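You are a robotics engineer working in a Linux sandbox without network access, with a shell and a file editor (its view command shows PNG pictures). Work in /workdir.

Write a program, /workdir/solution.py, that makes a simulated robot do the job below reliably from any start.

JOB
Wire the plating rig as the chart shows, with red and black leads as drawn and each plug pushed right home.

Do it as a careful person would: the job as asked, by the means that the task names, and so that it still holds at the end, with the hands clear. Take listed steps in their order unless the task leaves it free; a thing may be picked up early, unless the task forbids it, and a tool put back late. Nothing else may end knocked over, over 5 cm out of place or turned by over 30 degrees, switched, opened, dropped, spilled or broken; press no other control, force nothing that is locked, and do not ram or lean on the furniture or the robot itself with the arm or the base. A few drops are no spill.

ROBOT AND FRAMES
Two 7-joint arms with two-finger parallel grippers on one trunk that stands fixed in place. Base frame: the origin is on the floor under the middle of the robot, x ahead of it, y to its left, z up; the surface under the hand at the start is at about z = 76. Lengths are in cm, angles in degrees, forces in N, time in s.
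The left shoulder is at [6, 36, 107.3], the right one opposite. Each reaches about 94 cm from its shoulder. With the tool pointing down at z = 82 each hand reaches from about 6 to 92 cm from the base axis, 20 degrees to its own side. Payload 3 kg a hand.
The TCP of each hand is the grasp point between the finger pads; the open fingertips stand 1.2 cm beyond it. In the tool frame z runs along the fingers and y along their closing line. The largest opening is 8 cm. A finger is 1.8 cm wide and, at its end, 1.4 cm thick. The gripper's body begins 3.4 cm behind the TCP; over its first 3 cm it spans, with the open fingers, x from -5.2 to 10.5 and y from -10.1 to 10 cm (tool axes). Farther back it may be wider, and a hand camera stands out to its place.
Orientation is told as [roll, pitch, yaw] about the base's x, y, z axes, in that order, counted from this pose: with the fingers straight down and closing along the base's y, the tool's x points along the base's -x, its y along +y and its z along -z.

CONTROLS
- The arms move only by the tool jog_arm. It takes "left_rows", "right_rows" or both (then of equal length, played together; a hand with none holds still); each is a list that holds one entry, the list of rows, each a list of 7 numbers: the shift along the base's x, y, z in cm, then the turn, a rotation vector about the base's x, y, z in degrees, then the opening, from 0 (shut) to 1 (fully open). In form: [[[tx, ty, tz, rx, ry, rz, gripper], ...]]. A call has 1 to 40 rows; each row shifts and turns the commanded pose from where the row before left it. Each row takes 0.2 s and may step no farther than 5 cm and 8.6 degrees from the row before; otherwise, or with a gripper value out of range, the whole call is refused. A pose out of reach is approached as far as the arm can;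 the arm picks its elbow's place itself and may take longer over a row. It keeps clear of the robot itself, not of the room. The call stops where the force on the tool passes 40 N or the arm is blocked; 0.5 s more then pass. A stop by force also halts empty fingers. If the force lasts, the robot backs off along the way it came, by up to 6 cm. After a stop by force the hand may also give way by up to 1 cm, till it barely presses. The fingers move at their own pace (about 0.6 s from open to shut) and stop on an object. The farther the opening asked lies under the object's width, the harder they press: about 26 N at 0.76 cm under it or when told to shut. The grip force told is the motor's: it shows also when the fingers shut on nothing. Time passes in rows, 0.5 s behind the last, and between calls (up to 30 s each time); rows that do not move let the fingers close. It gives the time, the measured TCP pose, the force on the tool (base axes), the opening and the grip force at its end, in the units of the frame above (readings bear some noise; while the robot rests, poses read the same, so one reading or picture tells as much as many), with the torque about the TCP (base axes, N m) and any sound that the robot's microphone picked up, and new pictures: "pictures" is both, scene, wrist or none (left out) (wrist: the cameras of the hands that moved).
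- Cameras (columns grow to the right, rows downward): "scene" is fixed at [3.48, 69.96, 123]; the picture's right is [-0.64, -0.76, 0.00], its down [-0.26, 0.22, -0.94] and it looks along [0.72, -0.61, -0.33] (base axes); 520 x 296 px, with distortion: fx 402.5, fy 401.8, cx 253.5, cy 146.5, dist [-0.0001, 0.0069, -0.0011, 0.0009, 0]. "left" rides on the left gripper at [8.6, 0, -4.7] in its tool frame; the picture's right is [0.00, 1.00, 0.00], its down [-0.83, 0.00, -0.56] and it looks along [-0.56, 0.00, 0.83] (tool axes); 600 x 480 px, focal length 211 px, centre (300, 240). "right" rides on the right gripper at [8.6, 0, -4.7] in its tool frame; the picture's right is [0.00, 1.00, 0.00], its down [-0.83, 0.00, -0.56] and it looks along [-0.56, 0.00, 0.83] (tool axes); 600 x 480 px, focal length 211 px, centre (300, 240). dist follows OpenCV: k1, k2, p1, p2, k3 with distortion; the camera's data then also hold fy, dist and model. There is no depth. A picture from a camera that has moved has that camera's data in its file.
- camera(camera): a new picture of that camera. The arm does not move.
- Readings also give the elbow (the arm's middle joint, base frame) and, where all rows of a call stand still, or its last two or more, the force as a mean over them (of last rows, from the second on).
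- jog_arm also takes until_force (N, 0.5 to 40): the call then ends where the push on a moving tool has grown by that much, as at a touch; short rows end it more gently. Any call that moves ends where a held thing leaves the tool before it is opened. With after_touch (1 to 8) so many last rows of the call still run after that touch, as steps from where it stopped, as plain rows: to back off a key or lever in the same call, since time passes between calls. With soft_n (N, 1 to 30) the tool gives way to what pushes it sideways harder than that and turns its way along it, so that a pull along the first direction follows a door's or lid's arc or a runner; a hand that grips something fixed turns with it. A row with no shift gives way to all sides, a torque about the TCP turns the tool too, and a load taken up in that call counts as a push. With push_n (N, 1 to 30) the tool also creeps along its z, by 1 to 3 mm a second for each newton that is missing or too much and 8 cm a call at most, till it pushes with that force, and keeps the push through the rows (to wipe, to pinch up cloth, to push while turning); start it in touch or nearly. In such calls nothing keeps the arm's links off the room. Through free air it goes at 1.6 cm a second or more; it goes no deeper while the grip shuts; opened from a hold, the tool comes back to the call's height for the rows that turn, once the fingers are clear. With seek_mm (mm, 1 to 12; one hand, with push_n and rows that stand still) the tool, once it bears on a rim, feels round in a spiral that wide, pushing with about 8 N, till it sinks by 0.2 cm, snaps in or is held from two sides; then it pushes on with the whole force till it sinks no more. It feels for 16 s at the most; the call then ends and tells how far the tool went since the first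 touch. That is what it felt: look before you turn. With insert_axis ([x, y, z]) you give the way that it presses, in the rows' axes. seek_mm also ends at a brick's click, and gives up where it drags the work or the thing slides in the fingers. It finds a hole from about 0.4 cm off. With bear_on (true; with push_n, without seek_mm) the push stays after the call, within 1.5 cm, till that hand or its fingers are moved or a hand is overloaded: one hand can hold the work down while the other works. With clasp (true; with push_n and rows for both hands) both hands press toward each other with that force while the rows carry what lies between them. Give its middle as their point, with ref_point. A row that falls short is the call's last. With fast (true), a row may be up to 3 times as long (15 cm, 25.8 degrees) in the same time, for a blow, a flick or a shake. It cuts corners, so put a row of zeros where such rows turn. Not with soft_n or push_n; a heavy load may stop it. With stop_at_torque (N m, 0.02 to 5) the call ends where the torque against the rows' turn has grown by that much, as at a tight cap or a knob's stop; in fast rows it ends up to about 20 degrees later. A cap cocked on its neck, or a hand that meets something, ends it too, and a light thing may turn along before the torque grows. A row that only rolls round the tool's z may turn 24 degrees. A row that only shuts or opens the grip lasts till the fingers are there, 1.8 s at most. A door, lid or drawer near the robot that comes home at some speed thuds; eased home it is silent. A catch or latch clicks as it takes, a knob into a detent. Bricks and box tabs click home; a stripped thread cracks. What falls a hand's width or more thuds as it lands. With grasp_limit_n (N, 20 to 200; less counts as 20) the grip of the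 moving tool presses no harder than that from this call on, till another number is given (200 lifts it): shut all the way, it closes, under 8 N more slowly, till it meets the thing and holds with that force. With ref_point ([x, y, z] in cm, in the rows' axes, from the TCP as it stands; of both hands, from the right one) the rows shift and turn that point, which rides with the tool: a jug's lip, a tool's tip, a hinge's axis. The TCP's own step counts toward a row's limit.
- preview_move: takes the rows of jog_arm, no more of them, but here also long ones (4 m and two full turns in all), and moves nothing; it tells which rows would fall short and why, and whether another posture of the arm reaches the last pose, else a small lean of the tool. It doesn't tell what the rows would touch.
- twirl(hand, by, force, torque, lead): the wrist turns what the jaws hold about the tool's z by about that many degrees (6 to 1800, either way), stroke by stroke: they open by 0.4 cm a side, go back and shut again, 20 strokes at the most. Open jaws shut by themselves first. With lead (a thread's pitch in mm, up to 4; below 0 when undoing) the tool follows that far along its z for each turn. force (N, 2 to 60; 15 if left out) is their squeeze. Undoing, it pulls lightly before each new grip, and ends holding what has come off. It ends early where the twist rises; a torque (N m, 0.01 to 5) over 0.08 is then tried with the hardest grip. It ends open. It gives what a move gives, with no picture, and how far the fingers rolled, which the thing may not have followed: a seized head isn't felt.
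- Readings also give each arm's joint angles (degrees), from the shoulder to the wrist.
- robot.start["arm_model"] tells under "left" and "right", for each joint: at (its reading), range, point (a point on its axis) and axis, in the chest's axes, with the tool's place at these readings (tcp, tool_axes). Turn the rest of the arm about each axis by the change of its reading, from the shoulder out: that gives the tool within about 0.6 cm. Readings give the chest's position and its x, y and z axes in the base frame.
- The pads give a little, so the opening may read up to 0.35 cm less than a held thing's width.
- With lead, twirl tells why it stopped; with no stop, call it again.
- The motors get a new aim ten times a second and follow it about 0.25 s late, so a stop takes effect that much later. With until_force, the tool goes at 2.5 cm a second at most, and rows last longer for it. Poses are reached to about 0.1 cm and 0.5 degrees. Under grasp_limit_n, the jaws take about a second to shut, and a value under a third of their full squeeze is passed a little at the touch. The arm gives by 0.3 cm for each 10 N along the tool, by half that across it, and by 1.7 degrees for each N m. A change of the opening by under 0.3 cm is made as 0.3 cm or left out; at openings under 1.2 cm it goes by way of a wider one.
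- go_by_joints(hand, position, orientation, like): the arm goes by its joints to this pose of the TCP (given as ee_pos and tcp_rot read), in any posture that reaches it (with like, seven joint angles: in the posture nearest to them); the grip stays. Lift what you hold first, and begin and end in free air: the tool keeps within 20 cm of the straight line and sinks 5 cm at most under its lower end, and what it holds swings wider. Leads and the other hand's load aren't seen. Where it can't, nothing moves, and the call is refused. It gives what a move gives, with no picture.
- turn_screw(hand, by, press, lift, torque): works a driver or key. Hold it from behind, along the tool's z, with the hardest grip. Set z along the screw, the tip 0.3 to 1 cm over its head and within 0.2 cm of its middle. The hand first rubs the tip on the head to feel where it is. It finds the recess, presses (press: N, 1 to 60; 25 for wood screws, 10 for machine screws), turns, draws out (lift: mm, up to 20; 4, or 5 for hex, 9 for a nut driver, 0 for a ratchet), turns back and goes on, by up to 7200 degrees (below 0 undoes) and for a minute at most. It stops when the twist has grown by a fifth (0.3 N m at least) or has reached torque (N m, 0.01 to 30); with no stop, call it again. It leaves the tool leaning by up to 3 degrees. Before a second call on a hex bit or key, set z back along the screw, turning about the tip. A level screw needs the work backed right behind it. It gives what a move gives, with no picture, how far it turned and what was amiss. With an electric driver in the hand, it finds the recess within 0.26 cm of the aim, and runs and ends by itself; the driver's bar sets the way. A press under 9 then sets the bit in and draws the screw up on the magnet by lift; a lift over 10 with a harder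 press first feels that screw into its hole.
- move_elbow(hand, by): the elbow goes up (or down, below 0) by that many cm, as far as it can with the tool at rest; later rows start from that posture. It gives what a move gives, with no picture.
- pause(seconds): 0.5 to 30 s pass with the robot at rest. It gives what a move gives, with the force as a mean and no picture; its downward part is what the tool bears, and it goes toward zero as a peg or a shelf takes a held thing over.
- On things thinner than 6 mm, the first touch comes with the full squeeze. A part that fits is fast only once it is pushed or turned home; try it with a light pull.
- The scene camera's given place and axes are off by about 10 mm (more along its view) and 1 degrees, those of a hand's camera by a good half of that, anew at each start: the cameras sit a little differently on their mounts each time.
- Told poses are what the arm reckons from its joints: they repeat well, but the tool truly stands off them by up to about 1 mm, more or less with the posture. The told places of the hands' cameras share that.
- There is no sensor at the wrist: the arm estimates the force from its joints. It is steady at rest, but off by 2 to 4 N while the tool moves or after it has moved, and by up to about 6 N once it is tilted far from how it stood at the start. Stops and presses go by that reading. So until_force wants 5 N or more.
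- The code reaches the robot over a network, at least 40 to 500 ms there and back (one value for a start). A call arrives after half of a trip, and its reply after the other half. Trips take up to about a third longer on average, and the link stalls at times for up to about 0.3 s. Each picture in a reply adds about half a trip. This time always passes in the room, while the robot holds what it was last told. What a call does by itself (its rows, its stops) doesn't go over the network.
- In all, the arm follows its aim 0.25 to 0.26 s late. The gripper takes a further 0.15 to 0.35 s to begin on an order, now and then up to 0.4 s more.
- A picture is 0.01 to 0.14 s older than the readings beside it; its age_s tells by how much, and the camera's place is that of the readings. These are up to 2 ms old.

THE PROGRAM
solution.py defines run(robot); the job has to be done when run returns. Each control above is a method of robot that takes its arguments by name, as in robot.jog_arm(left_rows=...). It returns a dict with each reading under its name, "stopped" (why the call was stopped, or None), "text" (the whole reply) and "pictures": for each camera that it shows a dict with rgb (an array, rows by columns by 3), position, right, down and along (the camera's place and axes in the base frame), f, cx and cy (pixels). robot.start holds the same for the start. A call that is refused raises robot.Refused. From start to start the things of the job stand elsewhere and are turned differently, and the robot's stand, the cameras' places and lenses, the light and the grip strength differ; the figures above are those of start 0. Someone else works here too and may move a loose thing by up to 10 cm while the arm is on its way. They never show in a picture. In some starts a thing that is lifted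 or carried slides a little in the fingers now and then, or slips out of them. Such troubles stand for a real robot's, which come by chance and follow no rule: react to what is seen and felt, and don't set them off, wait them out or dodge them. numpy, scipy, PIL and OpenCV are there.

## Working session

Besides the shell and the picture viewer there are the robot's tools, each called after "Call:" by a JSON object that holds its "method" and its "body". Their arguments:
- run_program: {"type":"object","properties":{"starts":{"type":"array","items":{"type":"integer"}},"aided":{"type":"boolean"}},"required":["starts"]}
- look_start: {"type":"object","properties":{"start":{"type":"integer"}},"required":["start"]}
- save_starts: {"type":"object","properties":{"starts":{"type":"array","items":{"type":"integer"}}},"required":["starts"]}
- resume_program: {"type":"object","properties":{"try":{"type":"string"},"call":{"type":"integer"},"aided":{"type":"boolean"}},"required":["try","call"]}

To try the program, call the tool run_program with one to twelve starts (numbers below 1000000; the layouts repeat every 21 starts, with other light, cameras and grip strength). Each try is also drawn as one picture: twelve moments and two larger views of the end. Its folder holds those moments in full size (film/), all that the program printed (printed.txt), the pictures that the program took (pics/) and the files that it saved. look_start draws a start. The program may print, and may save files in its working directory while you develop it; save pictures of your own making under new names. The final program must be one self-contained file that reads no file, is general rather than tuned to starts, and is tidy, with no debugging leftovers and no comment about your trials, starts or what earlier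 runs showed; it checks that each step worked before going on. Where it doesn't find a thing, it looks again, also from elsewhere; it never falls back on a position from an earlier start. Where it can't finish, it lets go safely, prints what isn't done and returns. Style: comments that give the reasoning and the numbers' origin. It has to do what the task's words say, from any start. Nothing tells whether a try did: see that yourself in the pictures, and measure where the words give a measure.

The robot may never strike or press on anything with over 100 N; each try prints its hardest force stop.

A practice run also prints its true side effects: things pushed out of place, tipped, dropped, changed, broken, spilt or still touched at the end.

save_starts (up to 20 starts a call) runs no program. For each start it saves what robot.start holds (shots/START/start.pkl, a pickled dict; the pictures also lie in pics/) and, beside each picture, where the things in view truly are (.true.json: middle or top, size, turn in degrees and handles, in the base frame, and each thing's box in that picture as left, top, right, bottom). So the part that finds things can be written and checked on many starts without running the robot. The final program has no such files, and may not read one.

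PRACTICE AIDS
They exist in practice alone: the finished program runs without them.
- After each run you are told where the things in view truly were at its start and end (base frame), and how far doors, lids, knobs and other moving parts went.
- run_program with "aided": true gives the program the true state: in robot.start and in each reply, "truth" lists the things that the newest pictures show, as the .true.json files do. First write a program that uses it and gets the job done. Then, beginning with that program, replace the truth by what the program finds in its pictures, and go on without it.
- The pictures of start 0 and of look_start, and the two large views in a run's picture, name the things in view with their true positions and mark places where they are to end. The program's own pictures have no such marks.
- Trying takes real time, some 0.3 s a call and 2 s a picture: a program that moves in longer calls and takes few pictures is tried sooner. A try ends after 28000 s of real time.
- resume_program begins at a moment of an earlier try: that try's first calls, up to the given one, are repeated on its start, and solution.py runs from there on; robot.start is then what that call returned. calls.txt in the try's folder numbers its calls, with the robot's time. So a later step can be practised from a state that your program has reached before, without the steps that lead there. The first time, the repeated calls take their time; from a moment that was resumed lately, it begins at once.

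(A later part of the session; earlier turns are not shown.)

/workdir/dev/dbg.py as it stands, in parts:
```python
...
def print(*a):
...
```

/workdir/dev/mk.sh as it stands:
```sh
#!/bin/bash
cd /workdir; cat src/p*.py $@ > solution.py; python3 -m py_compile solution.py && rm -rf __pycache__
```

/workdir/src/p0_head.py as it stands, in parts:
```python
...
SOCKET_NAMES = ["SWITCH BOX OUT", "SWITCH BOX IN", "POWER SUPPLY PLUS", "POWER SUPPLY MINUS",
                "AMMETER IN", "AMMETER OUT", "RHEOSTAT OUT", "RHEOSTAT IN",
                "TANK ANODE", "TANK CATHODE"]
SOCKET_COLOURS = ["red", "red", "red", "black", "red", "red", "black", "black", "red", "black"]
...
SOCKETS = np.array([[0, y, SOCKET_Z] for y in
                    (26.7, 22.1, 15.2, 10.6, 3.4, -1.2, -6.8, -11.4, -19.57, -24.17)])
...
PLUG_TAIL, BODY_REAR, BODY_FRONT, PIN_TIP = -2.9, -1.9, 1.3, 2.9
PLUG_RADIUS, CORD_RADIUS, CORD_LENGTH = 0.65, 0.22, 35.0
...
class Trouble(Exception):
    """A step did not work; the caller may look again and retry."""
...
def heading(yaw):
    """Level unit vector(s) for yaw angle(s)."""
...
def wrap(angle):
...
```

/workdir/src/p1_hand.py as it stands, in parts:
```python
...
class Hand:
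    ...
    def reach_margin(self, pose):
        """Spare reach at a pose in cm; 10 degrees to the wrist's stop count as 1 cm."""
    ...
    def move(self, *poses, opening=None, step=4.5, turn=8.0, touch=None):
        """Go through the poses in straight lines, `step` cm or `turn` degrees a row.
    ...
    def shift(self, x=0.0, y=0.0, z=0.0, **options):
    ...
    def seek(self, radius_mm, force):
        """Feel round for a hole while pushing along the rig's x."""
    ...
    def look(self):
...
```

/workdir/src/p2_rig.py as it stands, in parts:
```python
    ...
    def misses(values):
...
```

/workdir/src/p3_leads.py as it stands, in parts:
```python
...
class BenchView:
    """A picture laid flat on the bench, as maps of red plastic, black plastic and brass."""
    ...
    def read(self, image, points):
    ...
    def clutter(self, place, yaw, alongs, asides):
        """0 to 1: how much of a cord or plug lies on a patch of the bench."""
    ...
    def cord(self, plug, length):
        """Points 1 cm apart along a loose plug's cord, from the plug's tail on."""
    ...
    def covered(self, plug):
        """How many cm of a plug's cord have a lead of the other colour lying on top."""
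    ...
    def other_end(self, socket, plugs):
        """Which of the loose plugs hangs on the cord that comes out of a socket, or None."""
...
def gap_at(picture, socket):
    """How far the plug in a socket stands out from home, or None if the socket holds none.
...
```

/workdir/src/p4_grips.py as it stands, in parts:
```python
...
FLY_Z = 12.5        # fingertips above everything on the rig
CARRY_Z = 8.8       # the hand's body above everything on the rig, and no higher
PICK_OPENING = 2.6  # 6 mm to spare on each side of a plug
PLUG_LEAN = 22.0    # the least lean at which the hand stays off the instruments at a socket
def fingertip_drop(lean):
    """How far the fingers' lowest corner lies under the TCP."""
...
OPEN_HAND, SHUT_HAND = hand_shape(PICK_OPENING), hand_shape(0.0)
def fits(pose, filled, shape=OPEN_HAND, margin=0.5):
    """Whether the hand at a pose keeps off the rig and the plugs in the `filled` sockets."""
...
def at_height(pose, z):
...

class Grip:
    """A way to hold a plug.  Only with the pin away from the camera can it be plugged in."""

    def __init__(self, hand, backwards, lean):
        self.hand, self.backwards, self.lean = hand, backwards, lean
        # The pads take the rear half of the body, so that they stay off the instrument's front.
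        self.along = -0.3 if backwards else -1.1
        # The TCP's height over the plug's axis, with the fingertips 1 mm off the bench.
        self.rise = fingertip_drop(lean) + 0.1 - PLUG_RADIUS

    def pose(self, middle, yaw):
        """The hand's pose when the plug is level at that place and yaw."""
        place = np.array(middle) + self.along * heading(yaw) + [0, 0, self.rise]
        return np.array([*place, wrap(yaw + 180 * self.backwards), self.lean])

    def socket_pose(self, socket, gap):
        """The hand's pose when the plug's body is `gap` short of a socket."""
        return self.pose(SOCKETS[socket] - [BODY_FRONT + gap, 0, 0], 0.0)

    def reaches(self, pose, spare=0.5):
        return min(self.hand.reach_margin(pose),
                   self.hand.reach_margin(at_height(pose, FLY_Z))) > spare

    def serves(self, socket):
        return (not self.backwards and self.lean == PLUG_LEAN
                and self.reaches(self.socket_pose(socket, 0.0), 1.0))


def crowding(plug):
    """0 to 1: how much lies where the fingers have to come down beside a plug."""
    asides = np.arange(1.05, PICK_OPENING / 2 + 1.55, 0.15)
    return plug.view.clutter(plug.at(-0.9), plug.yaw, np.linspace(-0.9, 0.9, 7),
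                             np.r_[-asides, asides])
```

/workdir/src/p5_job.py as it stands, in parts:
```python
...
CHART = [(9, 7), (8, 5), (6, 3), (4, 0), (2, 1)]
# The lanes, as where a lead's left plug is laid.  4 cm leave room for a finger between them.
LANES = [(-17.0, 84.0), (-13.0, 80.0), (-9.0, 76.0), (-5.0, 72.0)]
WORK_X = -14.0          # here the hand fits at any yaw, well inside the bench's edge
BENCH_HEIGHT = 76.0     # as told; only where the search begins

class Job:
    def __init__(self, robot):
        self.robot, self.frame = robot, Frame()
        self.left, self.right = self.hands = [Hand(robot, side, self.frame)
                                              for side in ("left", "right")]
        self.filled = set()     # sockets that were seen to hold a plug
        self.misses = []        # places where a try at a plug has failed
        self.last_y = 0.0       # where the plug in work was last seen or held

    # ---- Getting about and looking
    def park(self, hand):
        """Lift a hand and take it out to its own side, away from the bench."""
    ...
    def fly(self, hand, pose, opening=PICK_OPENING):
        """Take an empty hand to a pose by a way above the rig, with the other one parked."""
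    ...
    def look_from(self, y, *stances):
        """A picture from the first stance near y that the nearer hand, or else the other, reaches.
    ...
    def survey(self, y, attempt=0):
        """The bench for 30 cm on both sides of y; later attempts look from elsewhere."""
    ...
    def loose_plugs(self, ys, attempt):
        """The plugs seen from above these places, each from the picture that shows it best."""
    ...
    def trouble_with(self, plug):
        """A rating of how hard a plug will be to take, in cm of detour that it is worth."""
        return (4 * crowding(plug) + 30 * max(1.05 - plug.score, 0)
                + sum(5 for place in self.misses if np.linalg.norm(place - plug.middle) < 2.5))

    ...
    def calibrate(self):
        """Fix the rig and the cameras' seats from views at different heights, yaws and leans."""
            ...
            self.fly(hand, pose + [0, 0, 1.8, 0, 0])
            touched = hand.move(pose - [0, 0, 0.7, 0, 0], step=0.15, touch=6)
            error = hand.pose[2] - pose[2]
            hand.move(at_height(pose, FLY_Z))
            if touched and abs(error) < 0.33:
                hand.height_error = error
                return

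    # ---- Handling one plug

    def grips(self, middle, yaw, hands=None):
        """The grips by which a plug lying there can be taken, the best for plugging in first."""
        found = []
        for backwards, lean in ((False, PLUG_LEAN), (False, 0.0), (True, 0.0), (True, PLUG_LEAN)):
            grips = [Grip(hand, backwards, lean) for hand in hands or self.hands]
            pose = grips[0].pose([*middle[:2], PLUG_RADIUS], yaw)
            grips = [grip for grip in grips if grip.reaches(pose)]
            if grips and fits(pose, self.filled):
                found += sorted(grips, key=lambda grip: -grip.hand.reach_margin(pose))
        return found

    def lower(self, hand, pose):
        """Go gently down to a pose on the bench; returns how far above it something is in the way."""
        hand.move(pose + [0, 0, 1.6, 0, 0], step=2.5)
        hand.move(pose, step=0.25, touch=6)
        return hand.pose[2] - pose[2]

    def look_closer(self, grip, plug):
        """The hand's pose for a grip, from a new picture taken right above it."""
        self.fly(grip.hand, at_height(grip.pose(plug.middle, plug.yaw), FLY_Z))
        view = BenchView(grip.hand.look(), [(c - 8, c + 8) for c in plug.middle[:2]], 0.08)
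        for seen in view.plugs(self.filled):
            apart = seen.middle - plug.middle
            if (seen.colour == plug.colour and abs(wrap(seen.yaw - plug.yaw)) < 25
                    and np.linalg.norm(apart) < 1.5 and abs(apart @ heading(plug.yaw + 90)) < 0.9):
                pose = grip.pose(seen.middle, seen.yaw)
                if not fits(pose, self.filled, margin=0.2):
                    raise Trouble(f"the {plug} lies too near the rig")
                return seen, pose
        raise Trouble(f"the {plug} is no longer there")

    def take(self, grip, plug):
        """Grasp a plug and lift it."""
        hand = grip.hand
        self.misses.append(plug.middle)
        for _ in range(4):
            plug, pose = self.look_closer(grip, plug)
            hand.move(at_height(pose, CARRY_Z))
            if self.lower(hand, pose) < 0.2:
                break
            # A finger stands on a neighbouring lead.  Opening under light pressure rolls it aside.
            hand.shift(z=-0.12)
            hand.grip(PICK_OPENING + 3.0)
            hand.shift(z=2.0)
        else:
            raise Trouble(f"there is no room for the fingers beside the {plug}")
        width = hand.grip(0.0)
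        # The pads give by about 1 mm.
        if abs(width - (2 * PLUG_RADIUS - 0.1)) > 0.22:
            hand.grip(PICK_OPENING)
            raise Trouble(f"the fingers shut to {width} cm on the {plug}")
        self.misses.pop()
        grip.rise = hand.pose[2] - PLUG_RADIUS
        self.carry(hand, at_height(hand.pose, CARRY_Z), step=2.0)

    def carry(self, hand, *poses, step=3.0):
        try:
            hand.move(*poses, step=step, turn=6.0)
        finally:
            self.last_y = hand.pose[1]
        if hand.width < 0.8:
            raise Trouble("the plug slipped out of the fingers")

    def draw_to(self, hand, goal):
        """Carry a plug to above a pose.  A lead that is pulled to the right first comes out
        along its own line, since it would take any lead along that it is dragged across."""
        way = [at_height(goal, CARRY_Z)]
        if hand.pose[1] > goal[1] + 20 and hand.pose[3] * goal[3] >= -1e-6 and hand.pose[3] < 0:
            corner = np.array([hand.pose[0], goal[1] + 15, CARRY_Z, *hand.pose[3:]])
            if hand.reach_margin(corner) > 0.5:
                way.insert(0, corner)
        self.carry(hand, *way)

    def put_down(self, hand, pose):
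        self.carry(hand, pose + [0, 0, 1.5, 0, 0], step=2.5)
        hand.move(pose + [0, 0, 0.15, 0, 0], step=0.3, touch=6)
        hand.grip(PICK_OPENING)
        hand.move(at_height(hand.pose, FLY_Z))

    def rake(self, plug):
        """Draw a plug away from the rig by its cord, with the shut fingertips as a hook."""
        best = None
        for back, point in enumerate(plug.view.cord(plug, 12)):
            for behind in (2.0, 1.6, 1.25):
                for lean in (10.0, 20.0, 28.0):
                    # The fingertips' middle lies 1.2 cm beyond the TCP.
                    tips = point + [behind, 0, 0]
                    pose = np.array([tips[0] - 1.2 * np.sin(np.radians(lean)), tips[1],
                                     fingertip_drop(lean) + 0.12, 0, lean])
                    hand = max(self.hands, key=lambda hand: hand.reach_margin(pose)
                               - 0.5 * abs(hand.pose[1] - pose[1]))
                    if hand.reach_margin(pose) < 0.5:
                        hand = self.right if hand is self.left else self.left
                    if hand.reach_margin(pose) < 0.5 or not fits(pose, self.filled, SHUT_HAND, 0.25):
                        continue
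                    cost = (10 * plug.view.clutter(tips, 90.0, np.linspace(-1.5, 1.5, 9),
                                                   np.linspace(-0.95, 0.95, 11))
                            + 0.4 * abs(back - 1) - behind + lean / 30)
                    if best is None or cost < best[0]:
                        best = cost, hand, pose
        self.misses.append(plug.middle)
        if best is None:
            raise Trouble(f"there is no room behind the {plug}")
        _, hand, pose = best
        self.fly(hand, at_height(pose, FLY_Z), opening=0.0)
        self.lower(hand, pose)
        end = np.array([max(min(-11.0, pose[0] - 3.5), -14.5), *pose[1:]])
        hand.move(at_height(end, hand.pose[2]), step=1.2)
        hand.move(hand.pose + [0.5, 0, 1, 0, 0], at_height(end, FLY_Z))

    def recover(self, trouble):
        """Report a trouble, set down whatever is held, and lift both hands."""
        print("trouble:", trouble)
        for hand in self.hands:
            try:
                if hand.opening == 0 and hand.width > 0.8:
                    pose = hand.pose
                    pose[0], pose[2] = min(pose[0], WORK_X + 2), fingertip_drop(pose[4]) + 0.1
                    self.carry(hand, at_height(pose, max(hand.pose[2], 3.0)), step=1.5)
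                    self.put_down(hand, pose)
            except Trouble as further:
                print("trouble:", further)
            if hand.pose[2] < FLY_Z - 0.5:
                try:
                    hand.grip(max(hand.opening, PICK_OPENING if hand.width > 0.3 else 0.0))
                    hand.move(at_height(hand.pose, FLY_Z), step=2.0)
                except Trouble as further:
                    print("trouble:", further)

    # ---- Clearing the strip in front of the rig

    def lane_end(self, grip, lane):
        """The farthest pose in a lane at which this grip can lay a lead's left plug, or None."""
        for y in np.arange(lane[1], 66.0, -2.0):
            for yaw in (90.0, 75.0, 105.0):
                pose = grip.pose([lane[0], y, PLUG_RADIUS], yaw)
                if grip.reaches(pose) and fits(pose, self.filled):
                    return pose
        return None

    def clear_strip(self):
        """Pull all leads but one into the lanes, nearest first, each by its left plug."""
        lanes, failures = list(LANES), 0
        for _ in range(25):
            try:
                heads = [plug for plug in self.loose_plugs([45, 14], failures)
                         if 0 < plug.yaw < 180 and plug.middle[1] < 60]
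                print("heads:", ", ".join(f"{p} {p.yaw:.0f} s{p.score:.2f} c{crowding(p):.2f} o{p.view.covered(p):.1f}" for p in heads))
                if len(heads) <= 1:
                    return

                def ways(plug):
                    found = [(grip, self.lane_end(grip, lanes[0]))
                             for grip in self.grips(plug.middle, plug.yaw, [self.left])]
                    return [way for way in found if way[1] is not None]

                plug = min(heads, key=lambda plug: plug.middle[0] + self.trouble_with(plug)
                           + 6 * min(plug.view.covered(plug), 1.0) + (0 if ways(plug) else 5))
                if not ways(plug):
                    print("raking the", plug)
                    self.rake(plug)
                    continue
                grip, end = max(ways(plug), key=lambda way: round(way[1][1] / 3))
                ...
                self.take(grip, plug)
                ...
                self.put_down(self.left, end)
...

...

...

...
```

View /workdir/dev/a.png

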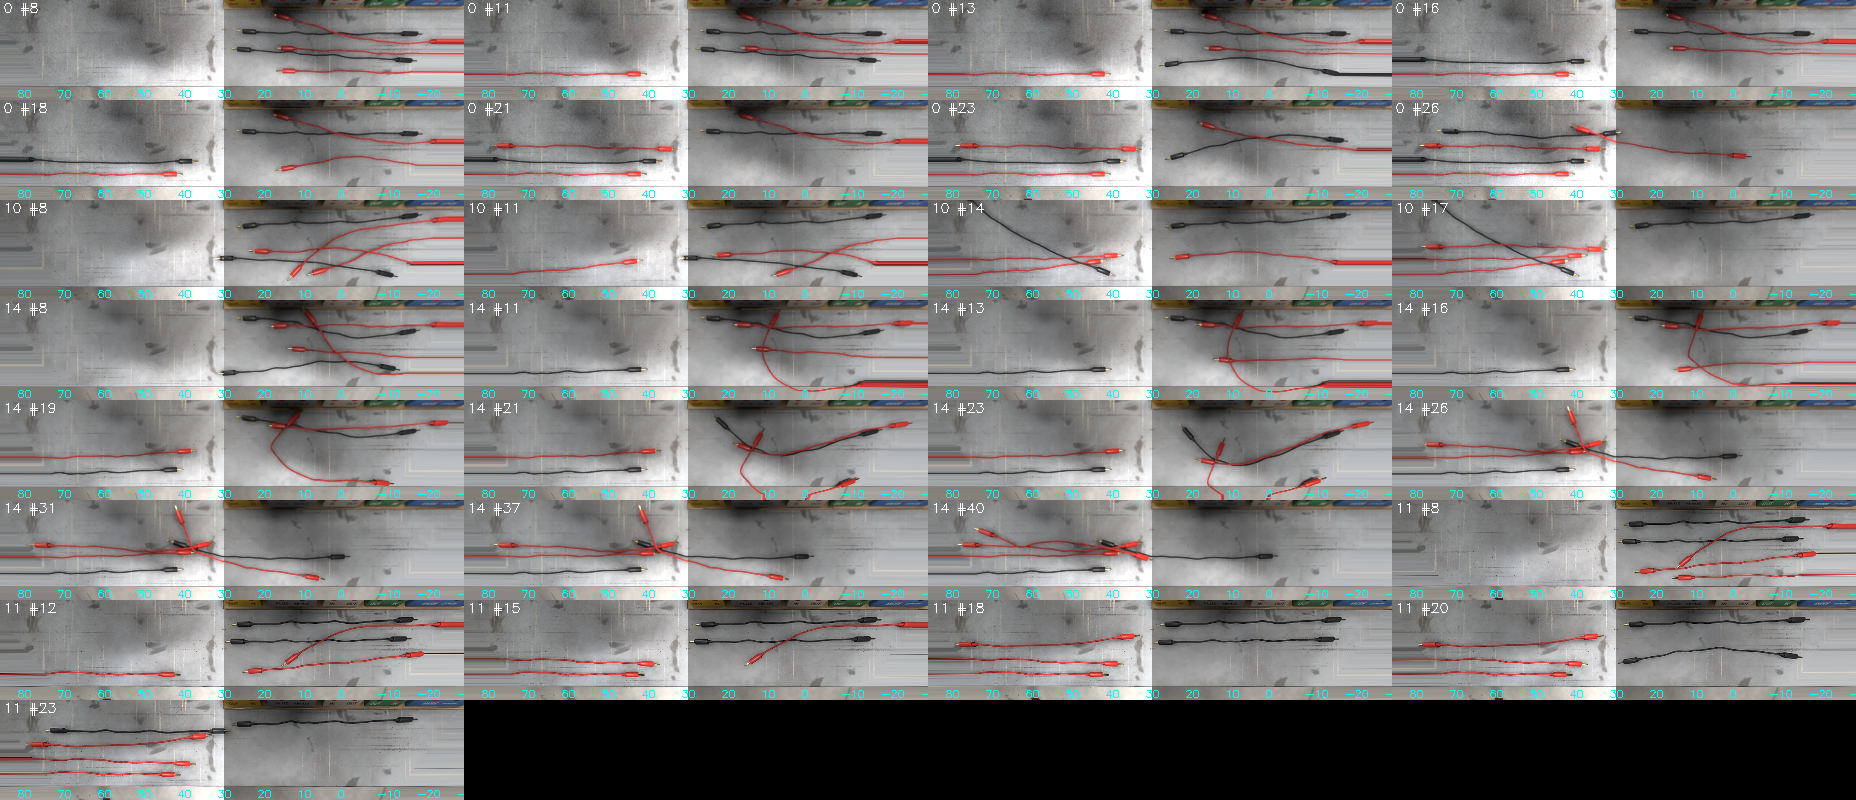

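```bash
cd /workdir; grep -B3 -A2 '40 N\|passed' runs/011_start14/trace.txt | cut -c1-220 | head -20
cp -r src src_v1
python3 - <<'EOF'
import re
s=open('/workdir/src/p4_grips.py').read()
i=s.index('class Grip:')
s=s[:i]+'''class Grip:
    """A way to hold a plug.

    Only a leaning grip with the pin away from the camera can plug it in.  An upright grip keeps
    the fingertips above the height of a cord, so that it never pinches a neighbouring lead.
    With `skew` the hand comes down turned by that much, and the plug turns as the fingers shut.
    """

    def __init__(self, hand, lean=PLUG_LEAN, backwards=False, skew=0.0):
        self.hand, self.lean, self.backwards, self.skew = hand, lean, backwards, skew
        # For plugging, the pads take the body's rear half and so stay off the instrument's front.
        self.along = -1.1 if lean else -0.3
        # The TCP's height over the plug's axis.
        self.rise = fingertip_drop(lean) + (0.1 if lean else 2 * CORD_RADIUS + 0.06) - PLUG_RADIUS

    def pose(self, middle, yaw):
        """The hand's pose when the held plug is level at that place and yaw."""
        place = np.array(middle) + self.along * heading(yaw) + [0, 0, self.rise]
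        return np.array([*place, wrap(yaw + 180 * self.backwards), self.lean])

    def taking_pose(self, middle, yaw):
        return self.pose([*middle[:2], PLUG_RADIUS], yaw) + [0, 0, 0, self.skew, 0]

    def socket_pose(self, socket, gap):
        """The hand's pose when the plug's body is `gap` short of a socket."""
        return self.pose(SOCKETS[socket] - [BODY_FRONT + gap, 0, 0], 0.0)

    def reaches(self, pose, spare=0.5):
        return min(self.hand.reach_margin(pose),
                   self.hand.reach_margin(at_height(pose, FLY_Z))) > spare

    def serves(self, socket):
        return self.lean > 0 and self.reaches(self.socket_pose(socket, 0.0), 1.0)


def crowding(plug):
    """0 to 1: how much lies where the fingers have to come down and shut beside a plug."""
    asides = np.arange(1.0, PICK_OPENING / 2 + 1.55, 0.15)
    return plug.view.clutter(plug.middle, plug.yaw, np.linspace(-2.4, 0.6, 9), np.r_[-asides, asides])
'''
open('/workdir/src/p4_grips.py','w').write(s)

s=open('/workdir/src/p5_job.py').read()
head=s[:s.index('    # ---- Handling one plug')]
head=head.replace('''LANES = [(-17.0, 84.0), (-13.0, 80.0), (-9.0, 76.0), (-5.0, 72.0)]
WORK_X = -14.0          # here the hand fits at any yaw, well inside the bench's edge
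''','''LANES = [(-16.5, 84.0), (-13.0, 81.0), (-9.5, 78.0), (-6.0, 75.0)]
WORK_X = -11.2          # the nearest to the rig that the hand fits at any yaw, with 6 mm to spare
''').replace("4 cm leave room","3.5 cm leave room")
head=head.replace('''        self.last_y = 0.0       # where the plug in work was last seen or held
''','''        self.laid = None        # where the plug in work was just laid down
''')
body='''    # ---- Handling one plug

    def grips(self, middle, yaw):
        """The grips by which a plug lying there can be taken, the best for plugging in first."""
        found = []
        for lean, backwards in ((PLUG_LEAN, False), (0.0, False), (0.0, True)):
            for skew in (0.0, -15.0, 15.0):
                grips = [Grip(hand, lean, backwards, skew) for hand in self.hands]
                pose = grips[0].taking_pose(middle, yaw)
                grips = [grip for grip in grips if grip.reaches(pose)]
                if grips and fits(pose, self.filled):
                    found += sorted(grips, key=lambda grip: -grip.hand.reach_margin(pose))
        return found

    def lower(self, hand, pose):
        """Go gently down to a pose on the bench; returns how far above it something is in the way."""
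        hand.move(pose + [0, 0, 1.6, 0, 0], step=2.5)
        hand.move(pose, step=0.25, touch=6)
        return hand.pose[2] - pose[2]

    def look_closer(self, grip, plug):
        """The hand's pose for a grip, from a new picture taken right above it."""
        self.fly(grip.hand, at_height(grip.taking_pose(plug.middle, plug.yaw), FLY_Z))
        view = BenchView(grip.hand.look(), [(c - 8, c + 8) for c in plug.middle[:2]], 0.08)
        for seen in view.plugs(self.filled):
            apart = seen.middle - plug.middle
            if (seen.colour == plug.colour and abs(wrap(seen.yaw - plug.yaw)) < 25
                    and np.linalg.norm(apart) < 1.5 and abs(apart @ heading(plug.yaw + 90)) < 0.9):
                pose = grip.taking_pose(seen.middle, seen.yaw)
                if not fits(pose, self.filled, margin=0.2):
                    raise Trouble(f"the {plug} lies too near the rig")
                return seen, pose
        raise Trouble(f"the {plug} is no longer there")

    def take(self, grip, plug):
        """Grasp a plug and lift it."""
        hand = grip.hand
        self.misses.append(plug.middle)
        for _ in range(3):
            plug, pose = self.look_closer(grip, plug)
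            hand.move(at_height(pose, CARRY_Z))
            if self.lower(hand, pose) < 0.2:
                break
            # A finger stands on a neighbouring lead.  Opening under light pressure rolls it aside.
            hand.shift(z=-0.12)
            hand.grip(PICK_OPENING + 3.0)
            hand.shift(z=2.0)
        else:
            raise Trouble(f"there is no room for the fingers beside the {plug}")
        width = hand.grip(0.0)
        # The pads give by about 1 mm.
        if abs(width - (2 * PLUG_RADIUS - 0.1)) > 0.22:
            hand.grip(PICK_OPENING)
            raise Trouble(f"the fingers shut to {width} cm on the {plug}")
        self.misses.pop()
        grip.rise = hand.pose[2] - PLUG_RADIUS
        self.carry(hand, at_height(hand.pose, CARRY_Z), step=2.0)

    def carry(self, hand, *poses, step=3.0):
        hand.move(*poses, step=step, turn=6.0)
        if hand.width < 0.8:
            raise Trouble("the plug slipped out of the fingers")

    def draw_to(self, grip, goal):
        """Carry a plug to above a pose.

        A lead that is pulled to the right comes out along its own line, so that it brushes no
        neighbour.  Its plug is turned only at the very end: the stiff cord bows out behind a
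        turned plug, and would push the free end off the bench if that went on along the way.
        """
        hand, goal = grip.hand, at_height(goal, CARRY_Z)
        x, y, _, yaw, lean = hand.pose
        way = []
        if y > goal[1] + 4 and wrap(yaw + 180 * grip.backwards) < 0:
            if y > goal[1] + 24:
                way.append([x, goal[1] + 22, CARRY_Z, yaw, lean])
            way.append([goal[0], goal[1] + 2, CARRY_Z, yaw, lean])
        self.carry(hand, *[pose for pose in way if hand.reach_margin(pose) > 0.5], goal)

    def put_down(self, hand, pose):
        self.carry(hand, pose + [0, 0, 1.5, 0, 0], step=2.5)
        hand.move(pose + [0, 0, 0.15, 0, 0], step=0.3, touch=6)
        hand.grip(PICK_OPENING)
        hand.move(at_height(hand.pose, FLY_Z))

    def rake(self, plug):
        """Draw a plug away from the rig by its cord, with the shut fingertips as a hook."""
        best = None
        for back, point in enumerate(plug.view.cord(plug, 12)):
            for behind in (2.0, 1.6, 1.25):
                for lean in (10.0, 20.0, 28.0):
                    # The fingertips' middle lies 1.2 cm beyond the TCP.
                    tips = point + [behind, 0, 0]
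                    pose = np.array([tips[0] - 1.2 * np.sin(np.radians(lean)), tips[1],
                                     fingertip_drop(lean) + 0.12, 0, lean])
                    hand = max(self.hands, key=lambda hand: hand.reach_margin(pose)
                               - 0.5 * abs(hand.pose[1] - pose[1]))
                    if hand.reach_margin(pose) < 0.5:
                        hand = self.right if hand is self.left else self.left
                    if hand.reach_margin(pose) < 0.5 or not fits(pose, self.filled, SHUT_HAND, 0.25):
                        continue
                    cost = (10 * plug.view.clutter(tips, 90.0, np.linspace(-1.5, 1.5, 9),
                                                   np.linspace(-0.95, 0.95, 11))
                            + 0.4 * abs(back - 1) - behind + lean / 30)
                    if best is None or cost < best[0]:
                        # The cord is taken just clear of the rig, and 1.5 cm at least.
                        pull = max(point[0] - (WORK_X - 0.8), 1.5) + behind - 1.1
                        best = cost, hand, pose, pull
        self.misses.append(plug.middle)
        if best is None or plug.middle[0] < WORK_X - 2:
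            raise Trouble(f"the hand does not get at the {plug}")
        _, hand, pose, pull = best
        self.fly(hand, at_height(pose, FLY_Z), opening=0.0)
        self.lower(hand, pose)
        hand.shift(x=-min(pull, pose[0] - WORK_X + 2.5), step=1.2)
        hand.move(hand.pose + [0.5, 0, 1, 0, 0], at_height(hand.pose, FLY_Z))
        self.misses.pop()

    def recover(self, trouble):
        """Report a trouble, set down whatever is held, and lift both hands."""
        print("trouble:", trouble)
        self.laid = None
        for hand in self.hands:
            try:
                if hand.opening == 0 and hand.width > 0.8:
                    pose = hand.pose
                    pose[0], pose[2] = min(pose[0], WORK_X), fingertip_drop(pose[4]) + 0.3
                    self.carry(hand, at_height(pose, max(hand.pose[2], 3.0)), step=1.5)
                    self.put_down(hand, pose)
            except Trouble as further:
                print("trouble:", further)
            if hand.pose[2] < FLY_Z - 0.5:
                try:
                    hand.grip(max(hand.opening, PICK_OPENING if hand.width > 0.3 else 0.0))
                    hand.move(at_height(hand.pose, FLY_Z), step=2.0)
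                except Trouble as further:
                    print("trouble:", further)

    # ---- Clearing the strip in front of the rig

    def ways_to_lane(self, plug, lane):
        """The (grip, end pose) pairs by which the left hand can lay a lead's left plug in a lane."""
        ways = []
        for grip in self.grips(plug.middle, plug.yaw):
            if grip.hand is self.left and not grip.lean:
                ends = (grip.pose([lane[0], y, PLUG_RADIUS], yaw)
                        for y in np.arange(lane[1], 66.0, -2.0) for yaw in (90.0, 75.0, 105.0))
                end = next((end for end in ends if grip.reaches(end) and fits(end, ())), None)
                if end is not None:
                    ways.append((grip, end))
        return ways

    def clear_strip(self):
        """Pull all leads but one into the lanes, each by its left plug.

        The nearest goes first, which leaves room to rake the next.  But a lead that is pulled
        from under another takes that one along, so the upper one is preferred.
        """
        lanes, failures = list(LANES), 0
        for _ in range(20):
            try:
                heads = [plug for plug in self.loose_plugs([45, 14], failures)
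                         if 0 < plug.yaw < 180 and plug.middle[1] < 60]
                print("heads:", ", ".join(f"{p.colour[0]}({p.middle[0]:.1f},{p.middle[1]:.1f}) {p.yaw:.0f} s{p.score:.2f} c{crowding(p):.2f} o{p.view.covered(p):.1f}" for p in heads))
                if len(heads) <= 1:
                    return
                plug = min(heads, key=lambda plug: plug.middle[0] + self.trouble_with(plug)
                           + (0 if self.ways_to_lane(plug, lanes[0]) else 3))
                ways = self.ways_to_lane(plug, lanes[0])
                if not ways:
                    print("raking the", plug)
                    self.rake(plug)
                    continue
                grip, end = max(ways, key=lambda way: round(way[1][1] / 3))
                print("laying the", plug, "in the lane at", lanes[0], grip.backwards, grip.skew, np.round(end, 1))
                self.take(grip, plug)
                entry = grip.pose([lanes[0][0], max(plug.middle[1] + 8, 32), 0], 90.0)
                self.carry(self.left, at_height(entry, CARRY_Z), at_height(end, CARRY_Z))
                self.put_down(self.left, end)
                lanes.pop(0)
                if not lanes:
                    return
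            except Trouble as trouble:
                failures += 1
                self.recover(trouble)

    # ---- Making the connections

    def free_end(self, colours, attempt):
        """The plug by which to fetch the next lead; `colours` are those wanted, the next first.

        That is a right-hand plug, if may be of a lead that lies in the way in front of the rig.
        """
        places = [self.laid[1]] if self.laid is not None else [38.0, -8.0]
        plugs = [plug for plug in self.loose_plugs(places, attempt) if plug.colour in colours]
        print("ends:", ", ".join(f"{p.colour[0]}({p.middle[0]:.1f},{p.middle[1]:.1f}) {p.yaw:.0f} s{p.score:.2f} c{crowding(p):.2f} o{p.view.covered(p):.1f}" for p in plugs))
        plugs = [plug for plug in plugs if plug.yaw < 30 or attempt >= 6]
        if not plugs:
            raise Trouble(f"no loose {' or '.join(set(colours))} lead is to be seen")
        return min(plugs, key=lambda plug: self.trouble_with(plug) + 2 * crowding(plug)
                   + 0.6 * min(plug.middle[1], 28) - 0.1 * plug.middle[0]
                   + 4 * (plug.colour != colours[0]) + 20 * (plug.yaw >= 30))

    def far_end(self, socket, attempt):
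        """The loose plug of the lead that is plugged into a socket."""
        for offset in (18.0, -12.0):
            view = self.survey(SOCKETS[socket, 1] + offset, attempt)
            plug = view.other_end(socket, view.plugs(self.filled))
            if plug:
                return plug
        raise Trouble(f"the other end of the lead in {SOCKET_NAMES[socket]} is not to be seen")

    def resting_place(self, grip, socket, anchor):
        """Where to lay the held plug so that one of the hands can take it on to its socket.

        That is off the finished cords, and so that the lead lies nearly straight: a loose lead
        is pulled up to its socket, and one that hangs on an `anchor` socket away from that.
        """
        side, wanted = (-1, SOCKETS[socket, 1] + 6) if anchor is None else (1, SOCKETS[anchor, 1] + 30)
        ys = wanted + np.array([0, -2, 2, -4, -6, -8] if anchor is not None else range(0, 36, 2))
        for y in sorted(ys, key=lambda y: any(abs(y - SOCKETS[k, 1]) < 5 for k in self.filled)):
            for yaw in side * np.array([75.0, 60.0, 90.0]):
                middle = np.array([WORK_X, y, PLUG_RADIUS])
                pose = grip.pose(middle, yaw)
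                # The cord's spring may turn the plug a little when it is let go.
                if grip.reaches(pose) and fits(pose, self.filled) and all(
                        any(other.serves(socket) for other in self.grips(middle, turned))
                        for turned in (yaw, side * min(abs(yaw) + 12, 95))):
                    return pose
        return None

    def lay_down(self, grip, place):
        self.draw_to(grip, place)
        self.put_down(grip.hand, place)
        self.laid = place[:2]

    def push_home(self, grip, socket):
        """Push the held plug, whose pin is in the socket, until it bottoms, and let go."""
        hand, home = grip.hand, grip.socket_pose(socket, 0.0)
        # The socket's spring takes 12 to 20 N, 4 mm before the bottom.
        for force in (20, 30):
            hand.shift(x=home[0] + 1.1 - hand.pose[0], step=0.15, touch=force)
            print("pushed to", round(home[0] - hand.pose[0], 2))
            if home[0] - hand.pose[0] < 0.2:
                break
        hand.grip(PICK_OPENING)
        hand.move(hand.pose + [-1, 0, 3, 0, 0], at_height(hand.pose - [2, 0, 0, 0, 0], FLY_Z), step=2.0)

    def insert(self, grip, socket):
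        """Bring the held plug's pin into a socket; returns whether it went in."""
        hand = grip.hand
        pin = PIN_TIP - BODY_FRONT
        before, home = grip.socket_pose(socket, pin + 0.8), grip.socket_pose(socket, 0.0)
        self.draw_to(grip, before - [0.5, 0, 0, 0, 0])
        self.carry(hand, before, step=1.5)
        self.carry(hand, before)
        hand.move(home, step=0.25, touch=7)
        print("touch at", round(home[0] - hand.pose[0], 2))
        if home[0] - hand.pose[0] > pin - 0.6:
            hand.seek(5, 9)
            print("seek to", round(home[0] - hand.pose[0], 2))
        if home[0] - hand.pose[0] > pin - 0.6 or hand.width < 0.8:
            self.carry(hand, before - [0.5, 0, 0, 0, 0], step=1.0)
            return False
        self.push_home(grip, socket)
        return True

    def gap(self, socket):
        """Look down on a socket: how far its plug stands out from home, or None for no plug."""
        picture = self.look_from(SOCKETS[socket, 1], (-2, 7.4, 13, 60, 0), (-4.5, 7.4, 13, 60, 0),
                                 (-6, 7.4, 13, 60, 5))
        return gap_at(picture, socket)

    def check(self, socket):
        """Whether a socket holds a plug right home; one that stands out is pushed once more."""
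        for _ in range(3):
            gap = self.gap(socket)
            print("gap", socket, gap and round(gap, 2))
            if gap is None:
                self.filled.discard(socket)
                return False
            self.filled.add(socket)
            if gap < 0.22:
                return True
            grip = max((Grip(hand) for hand in self.hands),
                       key=lambda grip: grip.hand.reach_margin(grip.socket_pose(socket, 0)))
            pose = grip.socket_pose(socket, gap)
            self.fly(grip.hand, at_height(pose, FLY_Z))
            if self.lower(grip.hand, pose) > 0.3 or grip.hand.grip(0.0) < 0.8:
                grip.hand.grip(PICK_OPENING)
                raise Trouble(f"the plug in {SOCKET_NAMES[socket]} could not be taken again")
            self.push_home(grip, socket)
        return False

    def bring(self, plug, socket, anchor):
        """Take a plug one step toward its socket: rake it, lay it in a better place, or plug it in."""
        grips = self.grips(plug.middle, plug.yaw)
        fresh = self.laid is not None and np.linalg.norm(self.laid - plug.middle[:2]) < 4
        self.laid = None
        if crowding(plug) > 0.6 and not fresh:
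            grips.sort(key=lambda grip: grip.lean)
        else:
            grips.sort(key=lambda grip: not grip.serves(socket))
        for grip in grips:
            place = self.resting_place(grip, socket, anchor)
            if grip.serves(socket):
                print("taking the", plug, round(plug.yaw), grip.hand.side, grip.skew, "to", socket)
                self.take(grip, plug)
                if self.insert(grip, socket):
                    self.check(socket)
                    return
                print("trouble: the pin did not find", SOCKET_NAMES[socket])
                if place is None:
                    raise Trouble("there is no good place to lay the plug down")
                self.carry(grip.hand, at_height(grip.hand.pose, CARRY_Z))
            elif place is None:
                continue
            else:
                print("handing over the", plug, round(plug.yaw), grip.hand.side, grip.skew, np.round(place, 1))
                self.take(grip, plug)
            self.lay_down(grip, place)
            return
        if grips:
            self.misses.append(plug.middle)
            raise Trouble(f"no hand can take the {plug} to {SOCKET_NAMES[socket]}")
        print("raking the", plug)
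        self.rake(plug)

    def wire(self):
        """Make the connections that are missing, one step after each look at the bench."""
        failures, steps = 0, 0
        while len(self.filled) < len(SOCKETS) and steps < 16:
            before = len(self.filled)
            begun = [pair for pair in CHART if len(self.filled & set(pair)) == 1]
            try:
                if begun:
                    anchor, socket = sorted(begun[0], key=lambda socket: socket not in self.filled)
                    self.bring(self.far_end(anchor, failures), socket, anchor)
                else:
                    sockets = [right for right, _ in CHART if right not in self.filled]
                    colours = [SOCKET_COLOURS[socket] for socket in sockets]
                    plug = self.free_end(colours, failures)
                    self.bring(plug, sockets[colours.index(plug.colour)], None)
            except Trouble as trouble:
                failures += 1
                self.recover(trouble)
            steps += 1
            if len(self.filled) > before:
                failures, steps, self.misses = 0, 0, []


def run(robot):
    job = Job(robot)
    try:
        job.calibrate()
        job.clear_strip()
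        job.wire()
        print("RESULT", "".join(str(int(job.check(k))) for k in range(10)))
    except Trouble as trouble:
        job.recover(trouble)
        print("not done", trouble)
    for hand in job.hands:
        job.park(hand)
'''
head=head.replace('''        return (4 * crowding(plug) + 30 * max(1.05 - plug.score, 0)
''','''        return (2 * crowding(plug) + 6 * min(plug.view.covered(plug), 1.0) + 30 * max(1.05 - plug.score, 0)
''')
open('/workdir/src/p5_job.py','w').write(head+body)
EOF
dev/mk.sh dev/dbg.py
```

```text
left n1 {} -> [-13.16, 11.49, 8.78, -95.76, -0.2] w2.59 F[1.8, -1.1, -1.7] t101.4  
left n3 {} -> [-13.15, 11.36, 3.28, -96.16, 0.2] w2.59 F[2.4, -0.7, -0.6] t102.9  
left n7 {'until_force': 6} -> [-13.09, 11.42, 1.83, -96.16, 0.2] w2.59 F[-1.0, -2.4, 1.6] t105.0  
left n3 {} -> [-12.85, 11.34, 2.44, -96.16, 0.3] w0.85 F[1.3, -0.6, 6.3] t106.5 stopped in row 1 (left hand): F passed its limit at 40 N (the readings are  ['inhand -1.58 -2.49 -1.92']
left n3 {} -> [-12.89, 11.33, 2.51, -96.16, 0.2] w2.56 F[1.3, -1.0, 1.2] t108.6  
## trouble: the fingers shut to 0.85 cm on the red plug at (-13.1, 11.7)
```

Call:
{"method": "run_program", "body": {"starts": [0,2,20,3], "aided": true}}

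```text
start 0: the program ran to its end; ended at 1070 s after 503 calls; force stops 0; side effects: none; picture: runs/012_start0/film.png
truly, at the start (base frame, cm): red lead middle [62.9, -3.1, 76.3]; red plug middle [63.1, 17.1, 76.6], turned 179.0 degrees; red plug middle [62.8, -23.3, 76.6], turned 0.0 degrees; black lead middle [67.1, 8.1, 76.3]; black plug middle [68.5, 28.3, 76.6], turned 168.0 degrees; black plug middle [65.8, -12.1, 76.6], turned 4.0 degrees; red lead middle [67.9, -2.6, 76.3]; red plug middle [68.8, 17.5, 76.6], turned 177.0 degrees; red plug middle [67.3, -22.8, 76.6], turned -2.0 degrees; black lead middle [72.6, 6.7, 76.3]; black plug middle [72.9, 26.9, 76.6], turned -2.0 degrees; black plug middle [72.3, -13.4, 76.6], turned 178.0 degrees; red lead middle [71.9, -0.9, 76.6]; red plug middle [76.6, 18.7, 76.6], turned 165.0 degrees; red plug middle [70.5, -20.9, 76.6], turned 3.0 degrees
truly, at the end (base frame, cm): red lead middle [67.7, -7.4, 78.1]; red plug middle [77.8, 1.9, 79.8], turned -7.0 degrees; red plug middle [77.8, -16.5, 79.8], turned 91.0 degrees; black lead middle [67.6, 4.9, 77.9]; black plug middle [77.9, 13.7, 79.8], turned -89.0 degrees; black plug middle [77.8, -3.7, 79.8], turned -93.0 degrees; red lead middle [68.7, 18.1, 77.8]; red plug middle [77.9, 29.8, 79.8], turned -89.0 degrees; red plug middle [77.8, 6.5, 79.8], turned -90.0 degrees; black lead middle [67.1, -14.7, 78.2]; black plug middle [77.8, -8.3, 79.8], turned -91.0 degrees; black plug middle [77.8, -21.1, 79.8], turned -90.0 degrees; red lead middle [74.1, 25.1, 78.6]; red plug middle [77.9, 18.3, 79.8], turned -90.0 degrees; red plug middle [67.8, 27.7, 77.3], turned -124.0 degrees
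truly, parts that move: caliper jaw slides from 0 (shut) to 130 (open) mm: -0 at the start, -0 to -0 on the way, -0 at the end
not done the plug in SWITCH BOX IN could not be taken again
troubles 23 rakes 5 relays 4 seeks 6

start 2: the program ran to its end; ended at 709 s after 396 calls; force stops 0; side effects: none; picture: runs/012_start2/film.png
truly, at the start (base frame, cm): red lead middle [62.7, -3.2, 76.3]; red plug middle [61.6, 17.0, 76.6], turned -177.0 degrees; red plug middle [63.9, -23.3, 76.6], turned 4.0 degrees; black lead middle [67.5, 10.1, 76.3]; black plug middle [68.1, 30.3, 76.6], turned 127.0 degrees; black plug middle [66.9, -10.1, 76.6], turned 38.0 degrees; red lead middle [68.8, -2.0, 76.3]; red plug middle [70.7, 18.1, 76.6], turned -12.0 degrees; red plug middle [68.5, -22.2, 76.6], turned 180.0 degrees; black lead middle [72.8, 8.0, 76.3]; black plug middle [73.7, 28.2, 76.6], turned 168.0 degrees; black plug middle [72.0, -12.1, 76.6], turned 10.0 degrees; red lead middle [75.6, -2.4, 76.3]; red plug middle [75.5, 17.8, 76.6], turned 180.0 degrees; red plug middle [75.8, -22.6, 76.6], turned 1.0 degrees
truly, at the end (base frame, cm): red lead middle [67.2, 21.4, 78.0]; black lead middle [67.5, -14.8, 77.9]; black plug middle [78.1, -8.3, 79.8], turned -89.0 degrees; black plug middle [78.1, -21.1, 79.8], turned -107.0 degrees; red lead middle [68.8, 18.0, 78.3]; red plug middle [78.1, 6.5, 79.8], turned 139.0 degrees; black lead middle [67.8, 5.0, 78.1]; black plug middle [77.9, 13.7, 79.8], turned 91.0 degrees; black plug middle [78.1, -3.7, 79.8], turned 85.0 degrees; red lead middle [68.0, -7.5, 77.9]; red plug middle [78.1, 1.9, 79.8], turned -89.0 degrees; red plug middle [78.1, -16.5, 79.8], turned -92.0 degrees
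truly, parts that move: caliper jaw slides from 0 (shut) to 130 (open) mm: -0 at the start, -0 to -0 on the way, -0 at the end
RESULT 1111111111
troubles 0 rakes 4 relays 3 seeks 8

start 20: the program ran to its end; ended at 822 s after 444 calls; force stops 0; side effects: none; picture: runs/012_start20/film.png
truly, at the start (base frame, cm): red lead middle [62.3, -12.0, 76.3]; red plug middle [62.9, 8.2, 76.6], turned 178.0 degrees; red plug middle [61.9, -32.2, 76.6], turned -1.0 degrees; black lead middle [65.7, -5.2, 76.3]; black plug middle [66.0, 15.0, 76.6], turned 175.0 degrees; black plug middle [65.4, -25.4, 76.6], turned 3.0 degrees; red lead middle [75.1, -0.7, 76.4]; red plug middle [75.1, 19.5, 76.6], turned -180.0 degrees; red plug middle [76.7, -20.8, 76.6], turned 7.0 degrees; black lead middle [71.7, -4.0, 76.3]; black plug middle [71.7, 16.2, 76.6], turned 176.0 degrees; black plug middle [71.7, -24.2, 76.6], turned 4.0 degrees; red lead middle [75.4, -9.8, 76.3]; red plug middle [76.3, 10.0, 76.6], turned -171.0 degrees; red plug middle [74.8, -29.6, 76.6], turned 12.0 degrees; plating rig middle [82.8, -7.0, 81.1], turned -90.0 degrees
truly, at the end (base frame, cm): red lead middle [69.1, 7.8, 78.2]; red plug middle [78.6, -3.6, 79.8], turned 94.0 degrees; black lead middle [68.5, -5.5, 77.9]; black plug middle [78.4, 3.5, 79.8], turned -83.0 degrees; black plug middle [78.9, -13.8, 79.8], turned 96.0 degrees; red lead middle [67.4, 11.2, 78.0]; red plug middle [78.2, 15.0, 79.8], turned -88.0 degrees; red plug middle [78.3, 8.1, 79.8], turned 94.0 degrees; black lead middle [68.5, -25.0, 77.9]; black plug middle [79.0, -18.4, 79.8], turned -87.0 degrees; black plug middle [79.3, -31.2, 79.8], turned -91.0 degrees; red lead middle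 [68.9, -17.9, 77.8]; red plug middle [78.7, -8.3, 79.8], turned -88.0 degrees; red plug middle [79.2, -26.6, 79.8], turned 101.0 degrees
truly, parts that move: caliper jaw slides from 0 (shut) to 130 (open) mm: -0 at the start, -0 to -0 on the way, -0 at the end; left wing nut turns from 0 (shut) to 1440 (open) degrees: -0 at the start, -0 to -0 on the way, -0 at the end; right wing nut turns from 0 (shut) to 1440 (open) degrees: -0 at the start, -0 to -0 on the way, -0 at the end
RESULT 1110111111
troubles 1 rakes 3 relays 3 seeks 6

start 3: the program ran to its end; ended at 703 s after 392 calls; force stops 0; side effects: none; picture: runs/012_start3/film.png
truly, at the start (base frame, cm): red lead middle [61.9, 3.6, 76.3]; red plug middle [61.6, 23.8, 76.6], turned -179.0 degrees; red plug middle [62.4, -16.6, 76.6], turned 2.0 degrees; black lead middle [64.8, 12.3, 76.3]; black plug middle [64.1, 32.5, 76.6], turned 177.0 degrees; black plug middle [65.4, -7.8, 76.6], turned 6.0 degrees; red lead middle [68.9, 4.0, 76.3]; red plug middle [69.0, 24.2, 76.6], turned 179.0 degrees; red plug middle [69.0, -16.2, 76.6], turned 0.0 degrees; black lead middle [70.8, 15.7, 76.3]; black plug middle [70.9, 35.9, 76.6], turned 175.0 degrees; black plug middle [70.6, -4.5, 76.6], turned 4.0 degrees; red lead middle [75.0, 6.3, 76.3]; red plug middle [75.2, 26.5, 76.6], turned 179.0 degrees; red plug middle [74.9, -13.9, 76.6], turned 0.0 degrees; caliper jaw middle [86.1, -29.3, 77.0], slid to -0.0 (shut 0.0, open 13.0)
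truly, at the end (base frame, cm): red lead middle [67.0, 26.4, 78.0]; red plug middle [77.9, 30.2, 79.8], turned -77.0 degrees; red plug middle [77.9, 23.3, 79.8], turned 94.0 degrees; black lead middle [67.1, -9.8, 77.9]; black plug middle [77.8, -3.3, 79.8], turned -90.0 degrees; black plug middle [77.8, -16.1, 79.8], turned -93.0 degrees; red lead middle [68.6, 23.0, 78.3]; red plug middle [77.9, 34.8, 79.8], turned -88.0 degrees; red plug middle [77.8, 11.5, 79.8], turned 95.0 degrees; black lead middle [67.6, 10.1, 78.1]; black plug middle [77.9, 18.7, 79.8], turned -91.0 degrees; black plug middle [77.8, 1.3, 79.8], turned -90.0 degrees; red lead middle [67.7, -2.5, 77.8]; red plug middle [77.8, 6.9, 79.8], turned -90.0 degrees; red plug middle [77.8, -11.5, 79.8], turned -103.0 degrees
truly, parts that move: caliper jaw slides from 0 (shut) to 130 (open) mm: -0 at the start, -0 to -0 on the way, -0 at the end
RESULT 1111111111
troubles 0 rakes 2 relays 4 seeks 9
```

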